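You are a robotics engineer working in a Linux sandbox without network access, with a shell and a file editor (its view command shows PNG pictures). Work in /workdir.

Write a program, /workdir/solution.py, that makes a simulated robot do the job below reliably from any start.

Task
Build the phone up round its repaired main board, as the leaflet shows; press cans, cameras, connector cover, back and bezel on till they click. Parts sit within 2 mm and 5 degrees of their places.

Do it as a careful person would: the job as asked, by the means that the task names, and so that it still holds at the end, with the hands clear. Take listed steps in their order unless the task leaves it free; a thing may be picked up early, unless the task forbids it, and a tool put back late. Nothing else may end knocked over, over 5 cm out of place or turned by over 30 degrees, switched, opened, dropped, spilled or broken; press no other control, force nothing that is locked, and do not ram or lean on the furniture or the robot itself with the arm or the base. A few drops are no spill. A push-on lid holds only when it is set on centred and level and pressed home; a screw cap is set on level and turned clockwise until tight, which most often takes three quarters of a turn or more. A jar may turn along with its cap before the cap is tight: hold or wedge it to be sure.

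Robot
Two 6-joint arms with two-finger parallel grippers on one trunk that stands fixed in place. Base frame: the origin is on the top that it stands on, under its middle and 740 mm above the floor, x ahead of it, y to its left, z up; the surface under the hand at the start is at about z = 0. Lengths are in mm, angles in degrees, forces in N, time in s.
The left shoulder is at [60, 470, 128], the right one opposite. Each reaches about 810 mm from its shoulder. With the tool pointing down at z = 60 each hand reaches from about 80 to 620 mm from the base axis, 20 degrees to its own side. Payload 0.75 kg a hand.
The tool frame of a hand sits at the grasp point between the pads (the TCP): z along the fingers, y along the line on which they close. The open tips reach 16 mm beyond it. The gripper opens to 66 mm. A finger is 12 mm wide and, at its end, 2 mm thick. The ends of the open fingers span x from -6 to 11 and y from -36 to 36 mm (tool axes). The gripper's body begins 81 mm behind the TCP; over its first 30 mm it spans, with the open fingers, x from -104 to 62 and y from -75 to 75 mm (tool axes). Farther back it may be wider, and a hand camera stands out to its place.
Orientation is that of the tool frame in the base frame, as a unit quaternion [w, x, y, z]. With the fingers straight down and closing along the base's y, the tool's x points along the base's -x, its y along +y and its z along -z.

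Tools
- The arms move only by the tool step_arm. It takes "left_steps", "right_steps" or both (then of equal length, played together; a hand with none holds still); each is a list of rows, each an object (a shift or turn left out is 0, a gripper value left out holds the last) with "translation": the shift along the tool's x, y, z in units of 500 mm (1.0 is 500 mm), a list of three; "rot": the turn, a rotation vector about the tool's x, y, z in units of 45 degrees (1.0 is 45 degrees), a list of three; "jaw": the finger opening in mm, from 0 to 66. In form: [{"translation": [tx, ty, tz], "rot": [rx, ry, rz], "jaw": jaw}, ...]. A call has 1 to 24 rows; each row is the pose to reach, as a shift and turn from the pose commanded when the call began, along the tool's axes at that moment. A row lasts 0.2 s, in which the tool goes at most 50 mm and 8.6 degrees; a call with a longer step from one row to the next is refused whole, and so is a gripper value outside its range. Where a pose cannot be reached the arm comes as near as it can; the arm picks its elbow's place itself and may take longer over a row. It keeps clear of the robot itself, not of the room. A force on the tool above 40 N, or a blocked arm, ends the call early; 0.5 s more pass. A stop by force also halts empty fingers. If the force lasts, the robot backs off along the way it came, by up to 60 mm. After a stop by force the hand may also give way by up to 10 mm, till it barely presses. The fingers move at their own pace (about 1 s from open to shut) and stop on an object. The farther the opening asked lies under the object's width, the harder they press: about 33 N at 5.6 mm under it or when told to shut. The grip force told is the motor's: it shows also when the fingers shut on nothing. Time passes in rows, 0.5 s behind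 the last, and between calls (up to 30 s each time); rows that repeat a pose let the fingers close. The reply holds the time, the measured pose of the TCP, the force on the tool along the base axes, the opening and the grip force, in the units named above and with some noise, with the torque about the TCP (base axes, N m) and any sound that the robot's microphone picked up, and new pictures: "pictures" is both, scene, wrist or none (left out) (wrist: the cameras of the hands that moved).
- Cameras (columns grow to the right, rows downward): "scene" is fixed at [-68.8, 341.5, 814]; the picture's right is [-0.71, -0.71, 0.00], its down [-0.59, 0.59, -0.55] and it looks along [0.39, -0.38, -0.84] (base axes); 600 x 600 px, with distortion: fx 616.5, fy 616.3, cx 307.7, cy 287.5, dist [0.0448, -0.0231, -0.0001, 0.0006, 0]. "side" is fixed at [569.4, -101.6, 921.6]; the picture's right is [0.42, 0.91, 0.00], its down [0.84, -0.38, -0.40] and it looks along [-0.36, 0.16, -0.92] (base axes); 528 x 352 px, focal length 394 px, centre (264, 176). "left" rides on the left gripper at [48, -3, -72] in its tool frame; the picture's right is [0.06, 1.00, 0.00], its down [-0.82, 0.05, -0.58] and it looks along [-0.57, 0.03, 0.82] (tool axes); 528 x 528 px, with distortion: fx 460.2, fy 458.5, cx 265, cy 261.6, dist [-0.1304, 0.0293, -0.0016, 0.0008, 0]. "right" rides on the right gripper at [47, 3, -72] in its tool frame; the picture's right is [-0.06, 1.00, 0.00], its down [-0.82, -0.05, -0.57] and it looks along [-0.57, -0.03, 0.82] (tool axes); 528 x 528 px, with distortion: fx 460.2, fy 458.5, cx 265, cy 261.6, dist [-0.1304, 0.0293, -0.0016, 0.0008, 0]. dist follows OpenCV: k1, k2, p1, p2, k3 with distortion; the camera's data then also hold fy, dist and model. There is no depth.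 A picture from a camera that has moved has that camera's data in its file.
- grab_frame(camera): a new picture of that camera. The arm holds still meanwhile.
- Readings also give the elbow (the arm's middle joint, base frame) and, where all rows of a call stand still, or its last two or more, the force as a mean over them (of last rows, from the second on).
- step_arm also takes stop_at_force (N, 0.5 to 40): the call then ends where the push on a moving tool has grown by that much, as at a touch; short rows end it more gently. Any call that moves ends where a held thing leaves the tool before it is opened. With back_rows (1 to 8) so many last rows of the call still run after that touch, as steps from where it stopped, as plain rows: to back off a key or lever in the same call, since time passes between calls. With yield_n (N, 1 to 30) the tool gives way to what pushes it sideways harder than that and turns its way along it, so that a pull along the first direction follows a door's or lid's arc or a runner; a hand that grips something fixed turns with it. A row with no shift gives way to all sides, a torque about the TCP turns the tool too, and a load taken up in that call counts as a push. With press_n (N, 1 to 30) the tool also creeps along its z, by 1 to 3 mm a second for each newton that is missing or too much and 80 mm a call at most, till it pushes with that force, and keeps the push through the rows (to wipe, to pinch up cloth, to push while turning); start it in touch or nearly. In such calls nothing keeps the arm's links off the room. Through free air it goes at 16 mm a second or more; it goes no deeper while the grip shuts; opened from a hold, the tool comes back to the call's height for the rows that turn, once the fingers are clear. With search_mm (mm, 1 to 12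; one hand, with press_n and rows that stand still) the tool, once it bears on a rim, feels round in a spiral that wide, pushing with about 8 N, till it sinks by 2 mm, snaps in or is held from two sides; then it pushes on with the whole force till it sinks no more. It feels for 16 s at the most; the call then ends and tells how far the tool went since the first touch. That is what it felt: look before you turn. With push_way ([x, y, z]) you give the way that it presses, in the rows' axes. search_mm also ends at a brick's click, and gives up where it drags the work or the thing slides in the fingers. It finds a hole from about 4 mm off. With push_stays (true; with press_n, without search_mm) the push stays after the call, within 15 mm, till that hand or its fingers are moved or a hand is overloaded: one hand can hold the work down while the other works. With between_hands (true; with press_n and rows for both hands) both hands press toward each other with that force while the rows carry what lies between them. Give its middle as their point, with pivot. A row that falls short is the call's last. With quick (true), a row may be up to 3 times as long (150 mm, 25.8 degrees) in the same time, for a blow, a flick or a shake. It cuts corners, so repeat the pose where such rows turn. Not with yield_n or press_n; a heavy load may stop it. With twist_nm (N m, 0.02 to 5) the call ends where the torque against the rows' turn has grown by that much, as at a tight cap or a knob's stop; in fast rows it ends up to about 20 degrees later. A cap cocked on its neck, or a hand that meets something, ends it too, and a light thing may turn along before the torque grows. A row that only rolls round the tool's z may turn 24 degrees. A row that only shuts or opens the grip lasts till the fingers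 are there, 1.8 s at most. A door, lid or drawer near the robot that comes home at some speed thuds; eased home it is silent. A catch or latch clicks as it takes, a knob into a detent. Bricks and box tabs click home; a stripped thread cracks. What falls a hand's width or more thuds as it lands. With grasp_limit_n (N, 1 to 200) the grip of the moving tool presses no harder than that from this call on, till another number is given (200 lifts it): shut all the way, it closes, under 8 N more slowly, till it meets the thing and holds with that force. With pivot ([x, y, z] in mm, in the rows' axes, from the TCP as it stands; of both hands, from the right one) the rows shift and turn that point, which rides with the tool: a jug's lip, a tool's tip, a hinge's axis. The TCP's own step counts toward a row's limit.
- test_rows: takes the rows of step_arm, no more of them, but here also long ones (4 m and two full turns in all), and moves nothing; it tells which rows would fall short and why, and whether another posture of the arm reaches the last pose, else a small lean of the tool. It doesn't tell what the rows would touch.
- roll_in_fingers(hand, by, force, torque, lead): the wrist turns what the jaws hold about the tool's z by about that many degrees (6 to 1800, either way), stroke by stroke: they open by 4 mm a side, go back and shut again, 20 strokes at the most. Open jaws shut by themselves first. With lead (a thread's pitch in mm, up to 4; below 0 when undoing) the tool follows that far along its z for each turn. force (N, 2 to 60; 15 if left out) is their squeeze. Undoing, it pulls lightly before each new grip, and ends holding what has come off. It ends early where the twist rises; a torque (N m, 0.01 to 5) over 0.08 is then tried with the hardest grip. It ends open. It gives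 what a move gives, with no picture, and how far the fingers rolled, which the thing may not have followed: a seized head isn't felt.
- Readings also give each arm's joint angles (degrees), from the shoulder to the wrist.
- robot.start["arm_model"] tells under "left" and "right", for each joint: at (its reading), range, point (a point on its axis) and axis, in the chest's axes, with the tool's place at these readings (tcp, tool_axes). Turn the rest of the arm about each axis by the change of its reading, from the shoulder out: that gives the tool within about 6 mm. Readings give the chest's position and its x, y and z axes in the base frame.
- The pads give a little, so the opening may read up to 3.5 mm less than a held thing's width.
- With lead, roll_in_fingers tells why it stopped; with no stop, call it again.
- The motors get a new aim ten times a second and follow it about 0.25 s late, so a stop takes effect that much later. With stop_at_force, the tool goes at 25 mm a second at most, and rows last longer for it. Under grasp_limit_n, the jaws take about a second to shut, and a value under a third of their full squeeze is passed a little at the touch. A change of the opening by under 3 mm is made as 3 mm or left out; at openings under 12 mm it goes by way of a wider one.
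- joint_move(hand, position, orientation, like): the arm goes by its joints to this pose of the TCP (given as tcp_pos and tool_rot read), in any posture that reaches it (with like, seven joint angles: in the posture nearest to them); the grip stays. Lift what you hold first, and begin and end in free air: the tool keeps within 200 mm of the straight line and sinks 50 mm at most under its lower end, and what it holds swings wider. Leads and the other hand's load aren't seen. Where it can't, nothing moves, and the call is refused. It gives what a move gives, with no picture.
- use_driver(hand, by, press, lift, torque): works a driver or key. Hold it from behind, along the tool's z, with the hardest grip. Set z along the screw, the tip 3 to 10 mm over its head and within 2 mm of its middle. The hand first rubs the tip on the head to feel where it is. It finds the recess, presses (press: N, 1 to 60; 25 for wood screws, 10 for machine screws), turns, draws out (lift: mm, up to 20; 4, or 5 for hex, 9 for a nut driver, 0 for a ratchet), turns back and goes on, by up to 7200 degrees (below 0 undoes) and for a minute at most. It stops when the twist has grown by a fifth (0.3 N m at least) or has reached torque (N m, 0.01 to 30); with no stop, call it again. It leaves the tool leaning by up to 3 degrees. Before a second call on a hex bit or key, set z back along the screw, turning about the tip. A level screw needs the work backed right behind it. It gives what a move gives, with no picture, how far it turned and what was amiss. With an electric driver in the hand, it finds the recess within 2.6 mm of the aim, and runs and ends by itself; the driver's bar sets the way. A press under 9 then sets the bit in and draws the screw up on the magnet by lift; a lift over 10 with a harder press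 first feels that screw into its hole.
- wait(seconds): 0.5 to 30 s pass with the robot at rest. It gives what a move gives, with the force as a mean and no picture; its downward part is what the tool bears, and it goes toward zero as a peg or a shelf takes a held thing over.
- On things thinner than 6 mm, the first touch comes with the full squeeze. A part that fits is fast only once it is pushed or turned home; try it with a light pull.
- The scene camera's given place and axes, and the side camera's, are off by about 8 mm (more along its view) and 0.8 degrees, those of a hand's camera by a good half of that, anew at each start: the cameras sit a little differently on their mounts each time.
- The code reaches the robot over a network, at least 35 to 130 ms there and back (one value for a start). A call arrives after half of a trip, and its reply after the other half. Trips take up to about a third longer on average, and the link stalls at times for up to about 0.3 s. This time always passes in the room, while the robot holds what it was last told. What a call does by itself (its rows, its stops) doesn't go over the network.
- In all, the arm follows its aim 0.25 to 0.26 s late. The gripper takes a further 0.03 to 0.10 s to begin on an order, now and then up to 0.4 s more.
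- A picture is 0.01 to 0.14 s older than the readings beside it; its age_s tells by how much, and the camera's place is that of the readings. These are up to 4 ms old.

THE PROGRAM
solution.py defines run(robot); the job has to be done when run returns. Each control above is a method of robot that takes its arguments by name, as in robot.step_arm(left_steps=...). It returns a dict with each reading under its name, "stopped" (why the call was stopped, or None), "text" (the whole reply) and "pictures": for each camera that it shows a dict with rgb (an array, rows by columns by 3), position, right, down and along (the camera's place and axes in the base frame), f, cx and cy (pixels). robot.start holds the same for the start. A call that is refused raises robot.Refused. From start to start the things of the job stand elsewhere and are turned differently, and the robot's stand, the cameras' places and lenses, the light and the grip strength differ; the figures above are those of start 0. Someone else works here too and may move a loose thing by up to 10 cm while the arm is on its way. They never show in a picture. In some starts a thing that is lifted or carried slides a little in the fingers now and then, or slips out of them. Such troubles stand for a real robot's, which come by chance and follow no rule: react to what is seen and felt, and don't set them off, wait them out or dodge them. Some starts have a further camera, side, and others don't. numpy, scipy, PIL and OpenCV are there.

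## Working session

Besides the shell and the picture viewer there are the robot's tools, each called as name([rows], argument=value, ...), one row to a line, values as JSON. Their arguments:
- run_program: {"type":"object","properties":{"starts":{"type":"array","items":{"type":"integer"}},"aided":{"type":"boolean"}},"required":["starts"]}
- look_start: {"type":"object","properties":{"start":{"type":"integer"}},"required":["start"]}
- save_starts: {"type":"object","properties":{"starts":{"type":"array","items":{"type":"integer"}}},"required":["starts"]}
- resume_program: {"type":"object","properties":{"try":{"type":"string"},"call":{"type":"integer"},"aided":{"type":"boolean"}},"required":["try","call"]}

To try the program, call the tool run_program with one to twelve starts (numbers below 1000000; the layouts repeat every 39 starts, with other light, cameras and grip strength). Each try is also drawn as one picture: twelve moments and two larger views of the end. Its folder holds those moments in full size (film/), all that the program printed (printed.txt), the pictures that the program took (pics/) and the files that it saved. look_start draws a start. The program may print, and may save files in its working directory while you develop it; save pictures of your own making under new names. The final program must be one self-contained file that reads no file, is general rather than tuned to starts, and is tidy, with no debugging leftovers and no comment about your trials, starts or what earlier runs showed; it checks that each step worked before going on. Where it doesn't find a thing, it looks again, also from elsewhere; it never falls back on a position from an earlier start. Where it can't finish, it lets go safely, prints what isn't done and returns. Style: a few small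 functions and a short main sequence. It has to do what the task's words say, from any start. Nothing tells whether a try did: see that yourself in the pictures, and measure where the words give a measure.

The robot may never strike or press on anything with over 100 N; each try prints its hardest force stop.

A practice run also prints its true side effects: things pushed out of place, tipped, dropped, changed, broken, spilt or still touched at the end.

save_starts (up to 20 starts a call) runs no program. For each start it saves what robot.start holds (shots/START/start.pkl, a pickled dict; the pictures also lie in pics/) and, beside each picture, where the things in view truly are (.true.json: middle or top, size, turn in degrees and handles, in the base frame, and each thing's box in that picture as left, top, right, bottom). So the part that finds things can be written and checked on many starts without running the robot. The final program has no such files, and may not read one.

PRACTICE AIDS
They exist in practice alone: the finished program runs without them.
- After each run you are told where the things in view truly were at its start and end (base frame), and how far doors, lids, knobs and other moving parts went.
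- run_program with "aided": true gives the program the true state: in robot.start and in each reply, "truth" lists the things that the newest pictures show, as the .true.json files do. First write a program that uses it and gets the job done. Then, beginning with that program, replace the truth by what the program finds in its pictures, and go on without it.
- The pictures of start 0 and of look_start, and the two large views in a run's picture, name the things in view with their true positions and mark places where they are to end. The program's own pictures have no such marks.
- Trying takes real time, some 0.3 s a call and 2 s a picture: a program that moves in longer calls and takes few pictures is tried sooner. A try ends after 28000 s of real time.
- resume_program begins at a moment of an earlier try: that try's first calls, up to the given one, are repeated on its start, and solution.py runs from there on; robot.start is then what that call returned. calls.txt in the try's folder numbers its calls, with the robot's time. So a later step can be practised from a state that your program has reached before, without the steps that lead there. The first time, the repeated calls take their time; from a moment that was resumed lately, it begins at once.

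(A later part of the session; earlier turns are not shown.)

```bash
cd /workdir; cat src/00_head.py src/10_geom.py src/30_vision.py
```

```text
"""Builds the phone up part by part, with the hand cameras guiding every pick and every placing."""
import re
from dataclasses import dataclass

import cv2
import numpy as np
from numpy.linalg import inv, norm, solve
from scipy.linalg import block_diag
from scipy.spatial.transform import Rotation


class Trouble(Exception):
    """A step did not work."""


# ---------------------------------------------------------------- geometry (mm, degrees)


def turn(axis, degrees):
    return cv2.Rodrigues(np.radians(degrees) * np.eye(3)["xyz".index(axis)])[0]


def pose(xyz=(0, 0, 0), rot=np.eye(3)):
    T = np.eye(4)
    T[:3, :3], T[:3, 3] = rot, xyz
    return T


def flat(x=0, y=0, z=0, yaw=0):
    return pose((x, y, z), turn("z", yaw))


def twist(v):
    """The pose of a shift and a rotation vector."""
    return pose(v[:3], cv2.Rodrigues(np.radians(v[3:]))[0])


def untwist(T):
    return np.r_[T[:3, 3], Rotation.from_matrix(T[:3, :3]).as_rotvec(degrees=True)]


def adjoint(T):
    """Turns a small twist of frame T into the same twist in T's parent."""
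    A = block_diag(T[:3, :3], T[:3, :3])
    A[:3, 3:] = np.radians(np.cross(T[:3, 3], T[:3, :3].T).T)
    return A


def carry(T, points):
    return np.asarray(points) @ T[:3, :3].T + T[:3, 3]


def unit(v):
    return v / (norm(v, axis=-1, keepdims=True) + 1e-9)


def yaw_of(T):
    return np.degrees(np.arctan2(T[1, 0], T[0, 0]))


def tilt_of(T):
    return np.degrees(np.arccos(min(T[2, 2], 1)))


class World:
    """A tree of frames, with a Kalman filter over the errors of all their poses."""

    def __init__(self):
        self.parent, self.nominal, self.error, self.slot = {}, {}, {}, {}
        self.cov = np.zeros((0, 0))

    def put(self, name, parent, T, spread):
        if name not in self.slot:
            self.slot[name] = slice(len(self.cov), len(self.cov) + 6)
            self.cov = np.pad(self.cov, (0, 6))
        self.parent[name], self.nominal[name], self.error[name] = parent, T, np.eye(4)
        self.cov[self.slot[name]] = self.cov[:, self.slot[name]] = 0
        self.loosen(name, spread)

    def move(self, name, parent, spread):
        """Hang a frame on another parent, where it is now."""
        change = np.eye(len(self.cov))
        change[self.slot[name]] = self.lever(name, parent)
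        self.cov = change @ self.cov @ change.T
        self.nominal[name], self.error[name], self.parent[name] = self.at(name, parent), np.eye(4), parent
        self.loosen(name, spread)

    def loosen(self, name, spread):
        self.cov[self.slot[name], self.slot[name]] += np.diag(np.square(spread))

    def chain(self, name):
        """Each frame from the root down to this one, with its pose in the base frame."""
        if name is None:
            return [(None, np.eye(4))]
        above = self.chain(self.parent[name])
        return above + [(name, above[-1][1] @ self.nominal[name] @ self.error[name])]

    def at(self, name, within=None):
        return inv(self.chain(within)[-1][1]) @ self.chain(name)[-1][1]

    def lever(self, name, within):
        """How the errors of all frames twist one frame as seen from another."""
        H, back = np.zeros((6, len(self.cov))), inv(self.at(name))
        for end, sign in (name, 1), (within, -1):
            for frame, T in self.chain(end)[1:]:
                H[:, self.slot[frame]] += sign * adjoint(back @ T)
        return H

    def doubt(self, name, within):
        H = self.lever(name, within)
        return H @ self.cov @ H.T + 1e-6 * np.eye(6)

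    def correct(self, name, within, fit):
        """Take in where a picture showed one frame within another."""
        total = np.zeros(len(self.cov))
        for _ in range(3):
            H, miss = self.lever(name, within), untwist(inv(fit.pose) @ self.at(name, within))
            gain = self.cov @ H.T @ inv(np.eye(6) + fit.information @ H @ self.cov @ H.T)
            step = gain @ (fit.pull - fit.information @ (miss - H @ total)) - total
            total += step
            for frame, slot in self.slot.items():
                self.error[frame] = self.error[frame] @ twist(step[slot])
        self.cov -= gain @ fit.information @ H @ self.cov
        self.cov = (self.cov + self.cov.T) / 2


# ---------------------------------------------------------------- seeing

EDGE_NOISE = 1.2


def outline(x, y, w, h, r, spacing):
    """Points round a rounded rectangle, and the outward normals there."""
    points, normals = [], []
    for k, (u, v) in enumerate([(1, 1), (-1, 1), (-1, -1), (1, -1)]):
        corner = np.array([u * (w / 2 - r), v * (h / 2 - r)])
        n = int(np.ceil(r * 1.57 / spacing))
        a = np.pi / 2 * (k + (np.arange(n) + .5) / max(n, 1))
        arc = np.c_[np.cos(a), np.sin(a)]
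        out = np.array([(0, 1), (-1, 0), (0, -1), (1, 0)][k])
        length = (h if k % 2 else w) - 2 * r
        n = int(round(length / spacing))
        along = np.outer((np.arange(n) + .5) / max(n, 1) * length, (-out[1], out[0]))
        points += [corner + r * arc, corner + r * out + along]
        normals += [arc, np.tile(out, (n, 1))]
    return np.vstack(points) + (x, y), np.vstack(normals)


class Body:
    """A rigid thing as a height map of rounded rectangles, each painted over the ones before."""
    CELL = .1

    def __init__(self, bottom, shapes):
        self.bottom, self.shapes = bottom, shapes
        self.tops = np.array([-np.inf] + [s[5] for s in shapes])
        self.colours = np.array([(0, 0, 0)] + [s[6] for s in shapes], float)
        self.metal = np.array([False] + [s[6] in METALS for s in shapes])
        self.half = np.max([np.abs(s[:2]) + np.array(s[2:4]) / 2 for s in shapes], 0) + 1
        self.map = np.zeros((2 * self.half / self.CELL).astype(int)[::-1], np.uint8)
        for k, shape in enumerate(shapes, 1):
            rim = (outline(*shape[:5], self.CELL)[0] + self.half) / self.CELL
            cv2.fillConvexPoly(self.map, rim.astype(np.int32), k)
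        self.levels = np.unique(np.r_[self.tops[1:], np.arange(bottom, self.tops.max(), .3)])[::-1]
        self.points, self.tangents = map(np.vstack, zip(*map(self.edges, range(len(shapes)))))

    def at(self, xy):
        cell = ((xy + self.half) / self.CELL).astype(int)
        return self.map[cell[..., 1].clip(0, len(self.map) - 1), cell[..., 0].clip(0, self.map.shape[1] - 1)]

    def edges(self, k):
        """Points on the upper and lower edges of one shape, with the edges' directions."""
        shape = self.shapes[k]
        xy, out = outline(*shape[:5], np.clip(max(shape[2:4]) / 40, .7, 3))
        inner, outer = self.at(xy - .2 * out), self.at(xy + .2 * out)
        high = np.maximum(self.tops[inner], self.tops[outer])
        low = np.minimum(self.tops[inner], self.tops[outer]).clip(self.bottom)
        own = (inner == k + 1) & (outer <= k)
        step = own & (high - low > .3)
        tangent = np.c_[-out[:, 1], out[:, 0], 0 * high]
        return np.r_[np.c_[xy, high][own], np.c_[xy, low][step]], np.r_[tangent[own], tangent[step]]

    def cast(self, T, rays, gleam):
        """Depth and colour where the camera's rays meet this body, whose pose in the camera is T."""
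        eye, rays = inv(T)[:3, 3], rays @ T[:3, :3]
        depth, colour = np.full(len(rays), np.inf), np.zeros((len(rays), 3))
        t = (self.levels - eye[2]) / np.minimum(rays[:, 2:], -1e-3)
        ends = eye[:2] + t[:, [0, -1], None] * rays[:, None, :2]
        near = np.flatnonzero(((ends.min(1) < self.half) & (ends.max(1) > -self.half)).all(1) & (t[:, 0] > 0))
        shape = self.at(eye[:2] + t[near, :, None] * rays[near, None, :2])
        inside = self.tops[shape] >= self.levels
        hit = np.flatnonzero(inside.any(1))
        level = inside[hit].argmax(1)
        shape = shape[hit, level]
        shade = np.where(self.tops[shape] > self.levels[level], .8, np.where(self.metal[shape], gleam, 1))
        depth[near[hit]], colour[near[hit]] = t[near[hit], level], self.colours[shape] * shade[:, None]
        return depth, colour.clip(0, 250)


class View:
    """One picture. A scene is a list of bodies, each with its pose in the camera."""

    def __init__(self, picture):
        self.rgb = cv2.GaussianBlur(picture["rgb"].astype(np.float32), (0, 0), .7)
        self.f = np.array([picture["f"], picture.get("fy", picture["f"])])
        self.centre = np.array([picture["cx"], picture["cy"]])
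        self.dist = picture.get("dist", np.zeros(5))
        axes = np.array([picture["right"], picture["down"], picture["along"]]).T
        self.given = pose(picture["position"], Rotation.from_matrix(axes).as_matrix())
        self.clear = np.zeros(self.rgb.shape[:2], np.uint8)
        self.clear[4:-4, 4:-4] = 1

    def pixels(self, points):
        k1, k2, p1, p2, k3 = self.dist
        x, y = np.moveaxis(points[..., :2] / np.maximum(points[..., 2:], 1e-3), -1, 0).clip(-1.2, 1.2)
        r = x * x + y * y
        radial = 1 + r * (k1 + r * (k2 + r * k3))
        return np.stack([x * radial + 2 * p1 * x * y + p2 * (r + 2 * x * x),
                         y * radial + 2 * p2 * x * y + p1 * (r + 2 * y * y)], -1) * self.f + self.centre

    def sample(self, uv, blur=0):
        image = cv2.GaussianBlur(self.rgb, (0, 0), blur) if blur else self.rgb
        return cv2.remap(image, uv.astype(np.float32), None, cv2.INTER_LINEAR)

    def shows(self, uv):
        return self.clear[uv[..., 1].clip(0, len(self.clear) - 1).astype(int),
                          uv[..., 0].clip(0, self.clear.shape[1] - 1).astype(int)] > 0

    def edges(self, body, T, scene, gleam):
        """The edge points of a body that should show in a scene, with the change of colour at each."""
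        points, tangents = carry(T, body.points), body.tangents @ T[:3, :3].T
        shown = self.shows(self.pixels(points))
        points, aside = points[shown], self.aside(points[shown], tangents[shown])
        rays = np.r_[points + 1.3 * aside, points - 1.3 * aside] / np.tile(points[:, 2:], (2, 1))
        depth, colour = np.full(len(rays), np.inf), np.tile(np.array(TABLE, float), (len(rays), 1))
        for other, P in scene:
            d, c = other.cast(P, rays, gleam)
            colour[d < depth], depth = c[d < depth], np.minimum(d, depth)
        ahead, behind = colour.reshape(2, -1, 3)
        contrast = norm(unit(ahead) - unit(behind), axis=1) + np.abs(np.log(ahead.sum(1) / behind.sum(1)))
        good = (norm(ahead - behind, axis=1) > 22) & (contrast > .25)
        good &= np.abs(depth.reshape(2, -1).min(0) - points[:, 2]) < 1 + points[:, 2] / 150
        return Edges(self, T, points[good], aside[good], (ahead - behind)[good])

    def aside(self, points, tangents):
        """A step of one pixel across each edge."""
        return unit(np.cross(points, tangents)) * points[:, 2:] / self.f[0]

    def spot(self, camera, pattern, scale, middle, reach):
        """Poses, best first, at which a pattern lies flat within reach of a point, each with its likeness."""
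        filled = np.where(self.clear[..., None], self.rgb, np.median(self.rgb[::4, ::4], (0, 1))).astype(np.float32)
        filled = tints(cv2.GaussianBlur(filled, (0, 0), .4 * scale * self.f[0] / norm(camera[:3, 3] - middle)))
        size = np.array(pattern.shape[1::-1])
        spread, finds = int(reach / scale), []
        grid = lattice(size + 2 * spread, scale)
        for yaw in np.arange(-180, 180, 5):
            uv = self.pixels(carry(np.float32(inv(camera) @ flat(*middle, yaw)), grid))
            plan = cv2.remap(filled, np.float32(uv), None, cv2.INTER_LINEAR, borderMode=cv2.BORDER_REPLICATE)
            likeness = cv2.matchTemplate(plan, pattern, cv2.TM_CCOEFF_NORMED)
            _, best, _, cell = cv2.minMaxLoc(likeness)
            finds.append((best, flat(*middle, yaw) @ flat(*(np.array(cell) - spread) * scale)))
        return sorted(finds, key=lambda find: -find[0])


def tints(rgb):
    """Brightness and two colour differences, which a change of light shifts but hardly stretches."""
    return np.log(rgb + 15) @ np.float32([[.1, .1, .1], [-1, 1, 0], [-.5, -.5, 1]]).T


def lattice(size, scale):
    x, y = ((np.arange(n) - (n - 1) / 2) * scale for n in size)
    return np.float32(np.dstack([*np.meshgrid(x, y), np.zeros(size[::-1])]))


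def plan_of(things, scale, margin, ground):
    """Bodies at their poses, seen from straight above; the first is the largest."""
    size = (2 * (things[0][0].half + margin) / scale).astype(int)
    grid = lattice(3 * size, scale / 3)
    image = np.tile(np.float32(ground), (*grid.shape[:2], 1))
    for body, T in things:
        shape = body.at(carry(inv(T), grid)[..., :2])
        image[shape > 0] = body.colours[shape[shape > 0]]
    return tints(cv2.resize(cv2.GaussianBlur(image, (0, 0), 1.5), size, interpolation=cv2.INTER_AREA))


class Edges:
    """Edge points of one thing, in its own frame, to be matched to a picture."""

    def __init__(self, view, T, points, aside, change):
        self.view, self.change = view, change
        self.points, self.aside = carry(inv(T), points), aside @ T[:3, :3]

    def project(self, T):
        """Places and normals in the picture, and how a twist of pose T shifts each edge along its normal."""
        def pixels(P):
            return self.view.pixels(carry(P, self.points))
        uv = pixels(T)
        normals = unit(self.view.pixels(carry(T, self.points + self.aside)) - uv)
        return uv, normals, np.stack([((pixels(T @ twist(e / 100)) - uv) * normals).sum(1) * 100
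                                      for e in np.eye(6)], 1)

    def offsets(self, uv, normals, reach):
        """How far along its normal each edge truly lies, and a weight for that."""
        line = uv[:, None] + np.arange(-reach - 1, reach + 1.1, .5)[:, None] * normals[:, None]
        value = (self.view.sample(line) * unit(self.change)[:, None]).sum(2)
        slope = (value[:, 2:] - value[:, :-2]) * self.view.shows(line[:, 1:-1])
        steps = np.arange(-reach, reach + .1, .5)
        before, middle, after = slope[:, :-2], slope[:, 1:-1], slope[:, 2:]
        peaks = np.where((middle > before) & (middle >= after) & (before * after != 0), middle, 0)
        best = (np.sqrt(peaks.clip(0)) * np.exp(-(steps / reach) ** 2 / 2)).argmax(1)
        a, b, c, peak = (x[np.arange(len(uv)), best] for x in (before, middle, after, peaks))
        fine = .25 * (a - c) / np.minimum(a - 2 * b + c, -1e-6)
        return steps[best] + fine.clip(-.3, .3), ((peak - 2) / 6).clip(0, 1)

    def scores(self, T, moves, blur):
        """For each twist of pose T, how well the colours on both sides of the edges match."""
        some = np.linspace(0, len(self.points) - 1, min(len(self.points), 150)).astype(int)
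        points, aside, change = self.points[some], self.aside[some] * blur, self.change[some]
        turned = T[:3, :3] @ Rotation.from_rotvec(moves[:, 3:], degrees=True).as_matrix()
        uv = self.view.pixels(np.float32(np.r_[points + aside, points - aside]) @ np.float32(turned).mT
                              + np.float32(carry(T, moves[:, None, :3])))
        ahead, behind = np.split(self.view.sample(uv, blur / 2), 2, axis=1)
        along = ((ahead - behind) * unit(change)).sum(2)
        across = norm(ahead - behind - along[..., None] * unit(change), axis=2)
        seen = np.logical_and(*np.split(self.view.shows(uv), 2, axis=1))
        return (np.tanh(2 * (along - across * (along > 0)) / norm(change, axis=1).clip(40)) * seen).mean(1)

    def search(self, T, doubt):
        """Coarse to fine, the twists of pose T that are worth refining."""
        random, J = np.random.default_rng(0), self.project(T)[2]
        scatter = np.sqrt(((J @ doubt) * J).sum(1).mean())
        if scatter < 1.2:
            return []

        def draw(cov, count):
            return random.normal(size=(count, 6)) @ np.linalg.cholesky(cov).T
        blur = np.clip(scatter / 3, 1.5, 7)
        moves = 1.3 * draw(doubt, int(np.clip(30 * scatter ** 2, 200, 3000)))
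        for _ in range(2 if scatter < 4 else 5):
            odds = self.scores(T, moves, blur) - .002 * ((moves @ inv(doubt)) * moves).sum(1)
            best = moves[np.argsort(-odds)[:16]]
            near = inv(inv(doubt) + 6 * J.T @ J / len(J) / blur ** 2)
            moves, blur = np.r_[best, np.repeat(best, 20, 0) + draw(near, 320)], max(1.5, blur * .7)
        return best[[0, 3, 9]]

    def align(self, T, doubt, move, reaches):
        """Refine a twist of pose T by least squares."""
        prior = inv(doubt)
        for reach in reaches:
            uv, normals, J = self.project(T @ twist(move))
            (offset, weight), step = self.offsets(uv, normals, reach), np.zeros(6)
            noise = EDGE_NOISE ** 2 * max(1, len(uv) / 150)
            for _ in range(4):
                miss = offset - J @ step
                w = weight / (1 + (4 * miss / reach) ** 2) ** 2 / noise
                information = J.T @ (J * w[:, None])
                step = solve(information + prior, J.T @ (w * offset) - prior @ move)
            move = move + step
        met = (weight > .1) * np.exp(-(miss / 1.2) ** 2)
        share = met.sum() / max(self.view.shows(uv).sum(), .6 * len(uv))
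        return Fit(T @ twist(move), share, move, information, prior @ move)

    def fit(self, T, doubt):
        if len(self.points) < 12:
            return Fit(T, np.nan)
        fits = [self.align(T, doubt, move, (4, 3, 2)) for move in (np.zeros(6), *self.search(T, doubt))]
        best = max(fits, key=lambda fit: fit.share - .002 * fit.move @ fit.pull)
        return self.align(T, doubt, best.move, (2, 2))


@dataclass
class Fit:
    """A pose in a picture, the share of edges that met there, and how firmly and which way they pull on it."""
    pose: np.ndarray
    share: float
    move: np.ndarray = None
    information: np.ndarray = None
    pull: np.ndarray = None
```

```bash
cd /workdir; cat src/35_models.py src/40_kin.py src/50_arm.py
```

```text
# ---------------------------------------------------------------- the kit (mm; y runs to the phone's top)

TABLE, MAT, PINK, WHITE = (90, 115, 95), (200, 195, 180), (185, 112, 122), (232, 230, 222)
STEEL, SHINY, TIN, FLOOR = (140, 140, 142), (185, 183, 178), (140, 140, 135), (92, 96, 100)
DARK, BLACK, GREY, LENS = (42, 42, 42), (22, 22, 22), (80, 80, 82), (30, 35, 65)
BLUE, NAVY, TEAL, CYAN = (45, 60, 175), (35, 58, 90), (40, 80, 88), (50, 138, 143)
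GOLD, ORANGE, RED, GREEN = (190, 140, 40), (205, 125, 40), (200, 45, 50), (45, 95, 58)
METALS = STEEL, SHINY, TIN, GOLD
GLEAMS = 1, 1.35, 1.8  # how much brighter metal may look, where it mirrors the light
BOTH = (-1, 1)


def box(w, h, top, colour, x=0, y=0, r=0):
    return x, y, w, h, r, top, colour


def disc(d, top, colour, x=0, y=0):
    return x, y, d, d, d / 2, top, colour


JIG = Body(0, [
    box(111.7, 195.7, 8, STEEL, r=8), box(51, 128, 22, BLACK),
    *[disc(7.2, 9.8, SHINY, 46 * u, 86 * v) for u in BOTH for v in BOTH],
    *[box(7, 13.5, 24.7, BLUE, 36.2 * u, y, .8) for u in BOTH for y in (62, -12)],
    *[box(35.5, 9.2, 26.2, BLUE, 0, 79.2 * v, .8) for v in BOTH]])
FRAME = Body(22.5, [
    box(63.5, 147.3, 31.4, TEAL, r=5.4), box(57.5, 141.3, 25.1, FLOOR, r=3.3),
    *[box(21.8, 9, 27.3, DARK, 18 * u, 66.2) for u in BOTH], box(57.5, 1.5, 27.3, DARK, y=61.9),
    *[box(57.5, 1.5, top, DARK, y=y) for y, top in ((20.8, 30.3), (-33.7, 30.2), (-50.5, 27.3))],
    *[box(1.4, 54.5, 30.3, DARK, 28.2 * u, -6.45) for u in BOTH], box(1.5, 20, 27.3, DARK, -5.25, -60.7),
    disc(14.3, 26.4, DARK, -17, -42.1), disc(10.5, 25.1, FLOOR, -17, -42.1),
    box(22.6, 15.3, 27.7, SHINY, 16.3, -42.2)])
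SHAPES = {
    "main board": [
        box(56.7, 38, 1.5, NAVY, r=2), box(7.1, 11.2, 4.7, GREY, 21.5, 12.5, .5),
        box(15, 15, 1.9, SHINY, -19, 8.9), box(13.2, 13.2, 1.6, NAVY, -19, 8.9),
        box(12.5, 12.5, 1.9, SHINY, -19, -8.1), box(10.7, 10.7, 1.6, NAVY, -19, -8.1),
        box(6.4, 2.2, 1.8, GOLD, -19, 8.9), box(5.1, 2.2, 1.8, GOLD, -19, -8.1),
        box(17.9, 20, 2.1, SHINY, 1, 5), box(15.6, 17.6, 2, DARK, 1, 5),
        box(9.9, 11.9, 2.1, SHINY, 20, -4), box(7.6, 9.6, 2, DARK, 20, -4),
        box(17.8, 4.9, 2.1, GOLD, 1, -13.5), box(15.6, 2.6, 2, DARK, 1, -13.5)],
    "large can": [box(19.9, 21.4, 2.4, TIN), *[disc(1, 2.4, DARK, 5 * u, 6 * v) for u in BOTH for v in BOTH]],
    "small can": [box(11.8, 13.3, 2.4, TIN), disc(1, 2.4, DARK)],
    "large camera": [box(12.4, 12.4, 3.6, DARK), box(12.4, 12.4, 3.8, TIN), disc(9.4, 4.1, DARK)],
    "small camera": [box(10, 10, 3.3, DARK), box(9.8, 9.8, 3.5, GOLD), disc(7.5, 3.9, DARK)],
    "connector cover": [box(20, 6.9, 2.2, ORANGE)],
    "coin motor": [disc(9.9, 3.5, TIN), disc(7.1, 3.6, RED)],
    "earpiece": [box(12.7, 6.8, 3.8, SHINY), box(9.5, 3.5, 3.9, DARK)],
    "charging board": [box(32.5, 18.7, .9, GREEN, r=2.2), box(8.5, 6.8, 3.5, SHINY, -11, -5.2, 1),
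                       box(11.1, 4, 1.2, DARK, 7, 4.1)],
    "loudspeaker": [box(21.9, 18.5, 4.7, DARK, r=2.8), box(15.1, 11.2, 4.9, TIN), box(11, 7, 5, GREY)],
    "battery": [box(53, 51.5, 4.1, WHITE, r=1.5), box(52.7, 7.7, 4.1, GOLD, y=21.6)],
    "coil plate": [box(53.7, 51.8, .7, DARK, r=1), disc(43.6, .9, ORANGE), disc(19.7, .9, DARK)],
    "SIM carrier": [box(23.2, 13, 1.4, TIN, -1, r=2), box(12.4, 9, 1.5, WHITE, -1), box(7.9, 6.3, 1.5, GOLD, -1.6),
                    box(2.4, 14.9, 2.2, TEAL, 11.3)],
    "back": [box(60.3, 144.4, 1, CYAN, r=5), disc(8.8, 1, DARK, -19, 50.3), disc(7, 1, DARK, -19, 33.3)],
    "bezel": [box(16.8, 32.9, 2.1, BLACK, r=2.6), disc(12.2, 2.4, TIN, y=8.5), disc(9.7, 2.4, LENS, y=8.5),
              disc(9, 2.4, TIN, y=-8.5), disc(6.5, 2.4, LENS, y=-8.5)]}
# Per hand: the width of its mat, and for each part its place on the mat and the size of its rest.
RESTS = {
    "left": (169.9, {
        "main board": (-35, -85, 41, 18), "earpiece": (48, 35, 7.8, 15.8), "coin motor": (45, -85, 15.9, 6.8),
        "loudspeaker": (-40, 90, 27.9, 9.9), "charging board": (30, 90, 39.9, 9.9),
        "large can": (-45, -20, 27.9, 10.8), "small can": (0, -20, 19.8, 7.9),
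        "connector cover": (48, -20, 8.8, 15.8), "large camera": (-45, 35, 17.8, 7.8),
        "small camera": (0, 35, 15.8, 6.8)}),
    "right": (189.9, {
        "back": (45, -30, 30, 100), "battery": (-50, -80, 31, 31), "coil plate": (-50, 0, 31, 31),
        "SIM carrier": (-62, 85, 14.8, 21.8), "bezel": (10, 90, 8.9, 39.8)})}
REST_TOP = 13
MATS = {side: Body(0, [box(width, 249.9, 5, MAT, r=6.3),
                       *[box(w, h, REST_TOP, PINK, x, y, .5) for x, y, w, h in rests.values()]])
        for side, (width, rests) in RESTS.items()}
BODIES = {name: Body(0, shapes) for name, shapes in SHAPES.items()}


# ---------------------------------------------------------------- the arms

UPPER_ARM, FOREARM, HAND, CRANK = 305.9, 300, 199.8, 11.3
WIDE = 66.
SIGN = {"left": -1, "right": 1}
FLANGE = turn("y", 90)
DOWN = turn("y", 180)
LOWEST, HIGHEST = np.array([-170, -60, 21, -170, 8, -170]), np.array([170, 68, 165, 170, 123, 170])
STIFFNESS = np.array([250, 265, 227, 60, 40, 25])  # N m a radian
OFFSETS = [(.2, .2, 1.2), (.2, .7, .2), (.2, 1.5, .2), (3, .2, .2), (.2, 2.5, .2), (.2, .2, 3)]


def links(side, q):
    s = SIGN[side]
    return [pose((60, -470 * s, 128), turn("z", s * q[0])), pose(rot=turn("y", q[1] + CRANK - 90)),
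            pose((UPPER_ARM, 0, 0), turn("y", q[2] - CRANK)), pose((FOREARM, 0, 0), turn("x", s * q[3])),
            pose(rot=turn("y", q[4])), pose((HAND, 0, 0), turn("x", s * q[5]) @ FLANGE)]


def forward(side, q):
    return np.linalg.multi_dot(links(side, q))


def backward(side, T):
    """The joint angles for a pose of the tool."""
    s = SIGN[side]
    wrist = carry(T, (0, 0, -HAND)) - (60, -470 * s, 128)
    span = min(norm(wrist), UPPER_ARM + FOREARM - .01)
    heading, bend, up = np.degrees([
        np.arctan2(wrist[1], wrist[0]),
        np.arccos((span ** 2 - UPPER_ARM ** 2 - FOREARM ** 2) / (2 * UPPER_ARM * FOREARM)),
        np.arcsin(unit(wrist)[2]) + np.arccos((UPPER_ARM ** 2 + span ** 2 - FOREARM ** 2) / (2 * UPPER_ARM * span))])
    hand = (turn("z", heading) @ turn("y", bend - up)).T @ T[:3, :3] @ FLANGE.T
    a, b, c = Rotation.from_matrix(hand).as_euler("XYX", degrees=True)
    return np.array([s * heading, 90 - CRANK - up, bend + CRANK, s * a, b, s * c])



def sag(q):
    """How far the arm's weight bends each joint."""
    upper, fore = np.sin(np.radians([q[1] + CRANK, q[1] + q[2]]))
    return np.array([0, 1.13 * upper + .8 * fore, .33 * fore, 0, .08, 0])


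def band(q):
    """How far each joint's friction lets it trail its aim."""
    return np.array([.14, .45 + .45 * sag(q)[1], .33, .17, .28, .16])


# A finger's outline near its tip, from the middle of the tip's edge: far side, tip, near side.
FINGER = np.array([[(-5.9, .2, -2.4), (-24.5, 5.4, -53)], [(3.4, 0, 0), (-3.4, -.1, 0)],
                   [(9.6, 12.25, -23.85), (5.3, 2.5, -1.9)]])
FINGER_HULL = np.array([(-5.6, -.6, .6), (5.5, -.6, .6), (5.5, 2.2, .6), (-30, 6, -64), (15.5, 23, -48),
                        (-30, 70, -64), (15.5, 70, -48)])
TIPS = pose((3, 0, 17.3))
FINE, IDLE = [0, 2, 4], [1, 3, 5]


class Arm:
    """Moves the fingertips to true poses, by a model of the arm that the pictures keep correcting."""

    def __init__(self, robot, world, side):
        self.robot, self.world, self.side = robot, world, side
        self.joints = [f"{side} joint {k}" for k in range(6)]
        self.tool, self.tips, self.camera = f"{side} tool", f"{side} tips", f"{side} camera"
        world.put(side, None, np.eye(4), (2, 2, 2, .3, .3, .3))
        for joint, parent, offset in zip(self.joints, [side] + self.joints, OFFSETS):
            world.put(joint, parent, np.eye(4), (1, 1, 1, *offset))
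        self.q, self.clicks = None, 0
        self.take(robot.start)
        self.aim, self.ordered, self.jaw = self.q, self.order(self.q), min(self.opening, WIDE)
        self.mount = inv(forward(side, self.q)) @ View(robot.start["pictures"][side]).given
        world.put(self.camera, self.tool, self.mount, (3.5, 3.5, 3.5, .4, .4, .4))
        world.put(self.tips, self.tool, TIPS, (1, .3, 1.5, .1, .2, .1))

    def note(self, tool):
        """Note a reading of the tool's pose."""
        q = backward(self.side, tool)
        moved, self.q = np.zeros(6) if self.q is None else np.abs(q - self.q), q
        for joint, link, offset, way in zip(self.joints, links(self.side, q), OFFSETS, moved):
            self.world.nominal[joint] = link
            self.world.loosen(joint, np.r_[0, 0, 0, np.greater(offset, .2) * .008 * way ** .5])
        self.world.put(self.tool, self.joints[-1], np.eye(4), (.1, .1, .1, .05, .05, .05))

    def take(self, reply):
        turned = Rotation.from_quat(reply[self.side + "_tool_rot"], scalar_first=True).as_matrix()
        self.note(pose(reply[self.side + "_tcp_pos"], turned))
        self.reply, self.opening = reply, reply[self.side + "_opening"]
        self.clicks += len(re.findall("snap|click", "".join(re.findall("heard.*", reply.get("text", "")))))

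    def picture(self):
        self.play([self.aim], pictures="wrist")
        return View(self.reply["pictures"][self.side])

    def see(self):
        """A picture from this hand, with the fingers blanked out."""
        view = self.picture()
        for hull in self.both(FINGER_HULL):
            uv = view.pixels(carry(self.world.at(self.tips, self.camera), hull))
            cv2.fillConvexPoly(view.clear, cv2.convexHull(uv.astype(np.int32)), 0)
        return view

    def both(self, points, opening=None):
        """Points of one finger, for both fingers."""
        moved = points + (0, (self.opening if opening is None else opening) / 2, 0)
        return np.array([moved, moved * (1, -1, 1)])

    def see_fingers(self):
        """Learn where the fingers are before the camera; they must stand against a light ground."""
        view, T = self.picture(), self.world.at(self.tips, self.camera)
        one, other = carry(T, self.both(FINGER))
        start, end = np.r_[one, other[:, ::-1]].transpose(1, 0, 2)
        points = np.linspace(start, end, 14).reshape(-1, 3)
        aside = view.aside(points, np.tile(end - start, (14, 1)))
        fit = Edges(view, T, points, aside, np.full(points.shape, 40.)).fit(T, self.world.doubt(self.tips, self.camera))
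        if fit.share > .55:
            self.world.correct(self.tips, self.camera, fit)
        return fit.share

    def reached(self, q):
        """Where the tips truly are at these joint readings."""
        T = self.world.at(self.side)
        for joint, link in zip(self.joints, links(self.side, q)):
            T = T @ link @ self.world.error[joint]
        return T @ self.world.at(self.tips, self.joints[-1])

    def angles(self, goal):
        """The joint readings at which the tips truly have this pose, or None if it is out of reach."""
        q = plain = backward(self.side, goal @ inv(TIPS))
        for _ in range(4):
            q = q + plain - backward(self.side, self.reached(q) @ inv(TIPS))
        good = (q > LOWEST).all() and (q < HIGHEST).all() and norm((self.reached(q) - goal)[:3, 3]) < .3
        return q if good else None

    def order(self, aim):
        """The pose to command for the joints to rest at these angles."""
        return forward(self.side, aim - sag(aim))

    def swing(self, goal):
        """Go to a pose through free air; this also fixes the pose from which later rows count."""
        self.aim = self.must_reach(goal)
        self.ordered = self.order(self.aim)
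        turned = Rotation.from_matrix(self.ordered[:3, :3]).as_quat(scalar_first=True)
        self.take(self.robot.joint_move(hand=self.side, position=list(self.ordered[:3, 3]), orientation=list(turned),
                                        like=list(np.insert(self.aim, 2, 0))))

    def play(self, stations, pace=20, **options):
        """Aim the joints at each set of angles in turn, in rows of at most pace mm."""
        path = []
        for start, end in zip([self.aim] + stations, stations):
            way = gap(forward(self.side, start), forward(self.side, end))
            path += list(np.linspace(start, end, int(max(norm(way[:3]) / pace, norm(way[3:]) / 7)) + 2)[1:])
        while path:
            steps = [untwist(inv(self.ordered) @ self.order(q)) for q in path[:24]]
            rows = [{"translation": list(v[:3] / 500), "rot": list(v[3:] / 45), "jaw": float(self.jaw)} for v in steps]
            self.aim, path = path[:24][-1], path[24:]
            self.take(self.robot.step_arm(**{self.side + "_steps": rows}, **options))
            if self.reply["stopped"]:
                self.aim = self.q
            self.ordered = self.order(self.aim)
            if self.reply["stopped"]:
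                raise Trouble(self.reply["stopped"].split(";")[0])

    def must_reach(self, goal):
        q = self.angles(goal)
        if q is None:
            raise Trouble(f"the {self.side} hand cannot reach there")
        return q

    def lead(self, way, gain=6):
        """How far beyond its goal each joint is aimed, to get there against its friction."""
        return np.clip(gain * way, -.9 * band(self.q), .9 * band(self.q))

    def go(self, *goals, pace=10):
        """Move the tips in straight lines through these poses; they stop within a few millimetres of the last."""
        here, q, stations = self.world.at(self.tips), self.q, []
        for goal in goals:
            way = gap(here, goal)
            count = int(max(norm(way[:3]), 2 * norm(way[3:])) / 35) + 1
            for k in range(1, count + 1):
                before, q = q, self.must_reach(shifted(here, way * k / count))
                lead = self.lead((q - before) * count)
                stations += [before + lead, q + lead] if k == 1 else [q + lead]
            here = goal
        self.play(stations + [stations[-1], q], pace)

    def settle(self, goal, across=.25, height=.4, spin=.4, point=(0, 0, 0)):
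        """Ease the tips, or a point they carry, to a pose close by. A fixed commanded orientation keeps the wrist quiet."""
        def missing():
            return carry(goal, point) - carry(self.world.at(self.tips), point)

        def near(slack):
            return norm(missing()[:2]) < across * slack and abs(missing()[2]) < height * slack

        for _ in range(6):
            if norm(missing()) < 3 and abs(gap(self.world.at(self.tips), goal)[5]) < spin:
                break
            self.go(goal, pace=5)
        rest, lever, even = self.aim, self.lever(), np.eye(6)[:, FINE]
        turns = lever[3:] @ (np.eye(6) - sag_slope(self.q))
        even[IDLE] = -solve(turns[:, IDLE], turns[:, FINE])
        for k in range(20):
            if near(1 + max(k - 8, 0) / 6):
                break
            miss = missing()
            miss[2] -= np.clip(miss[2], -height / 2, height / 2)
            need = np.zeros(6)
            need[FINE] = solve(lever[:3, FINE], miss)
            rest = rest + even @ (.6 * need[FINE])
            self.play([rest + even @ self.lead(need, 3)[FINE]] * 2)
        self.aim = rest
        return near(2)

    def push(self, goal, force):
        """Bend the joints so that the tips, which touch something at this pose, push on it with this force."""
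        bend = np.degrees(force @ np.degrees(self.lever()[:3]) / 1000 / STIFFNESS)
        aim = self.must_reach(goal) + bend + self.lead(bend, 1)
        self.play([aim, aim], 3)

    def lever(self):
        """How a degree of each joint moves the tips."""
        here = self.reached(self.q)
        return np.stack([gap(here, self.reached(self.q + e / 100)) * 100 for e in np.eye(6)], 1)

    def grip(self, jaw, rows=3, **options):
        self.jaw = min(jaw, WIDE)
        self.play([self.aim] * rows, **options)


def sag_slope(q):
    return np.stack([sag(q + e) - sag(q) for e in np.eye(6)], 1)


def gap(here, there):
    """The shift and the turn from one pose to another, in the base's axes."""
    return np.r_[(there - here)[:3, 3], untwist(there @ inv(here))[3:]]



def shifted(here, way):
    """The pose that lies this gap away."""
    return pose(here[:3, 3] + way[:3], twist(way)[:3, :3] @ here[:3, :3])
```

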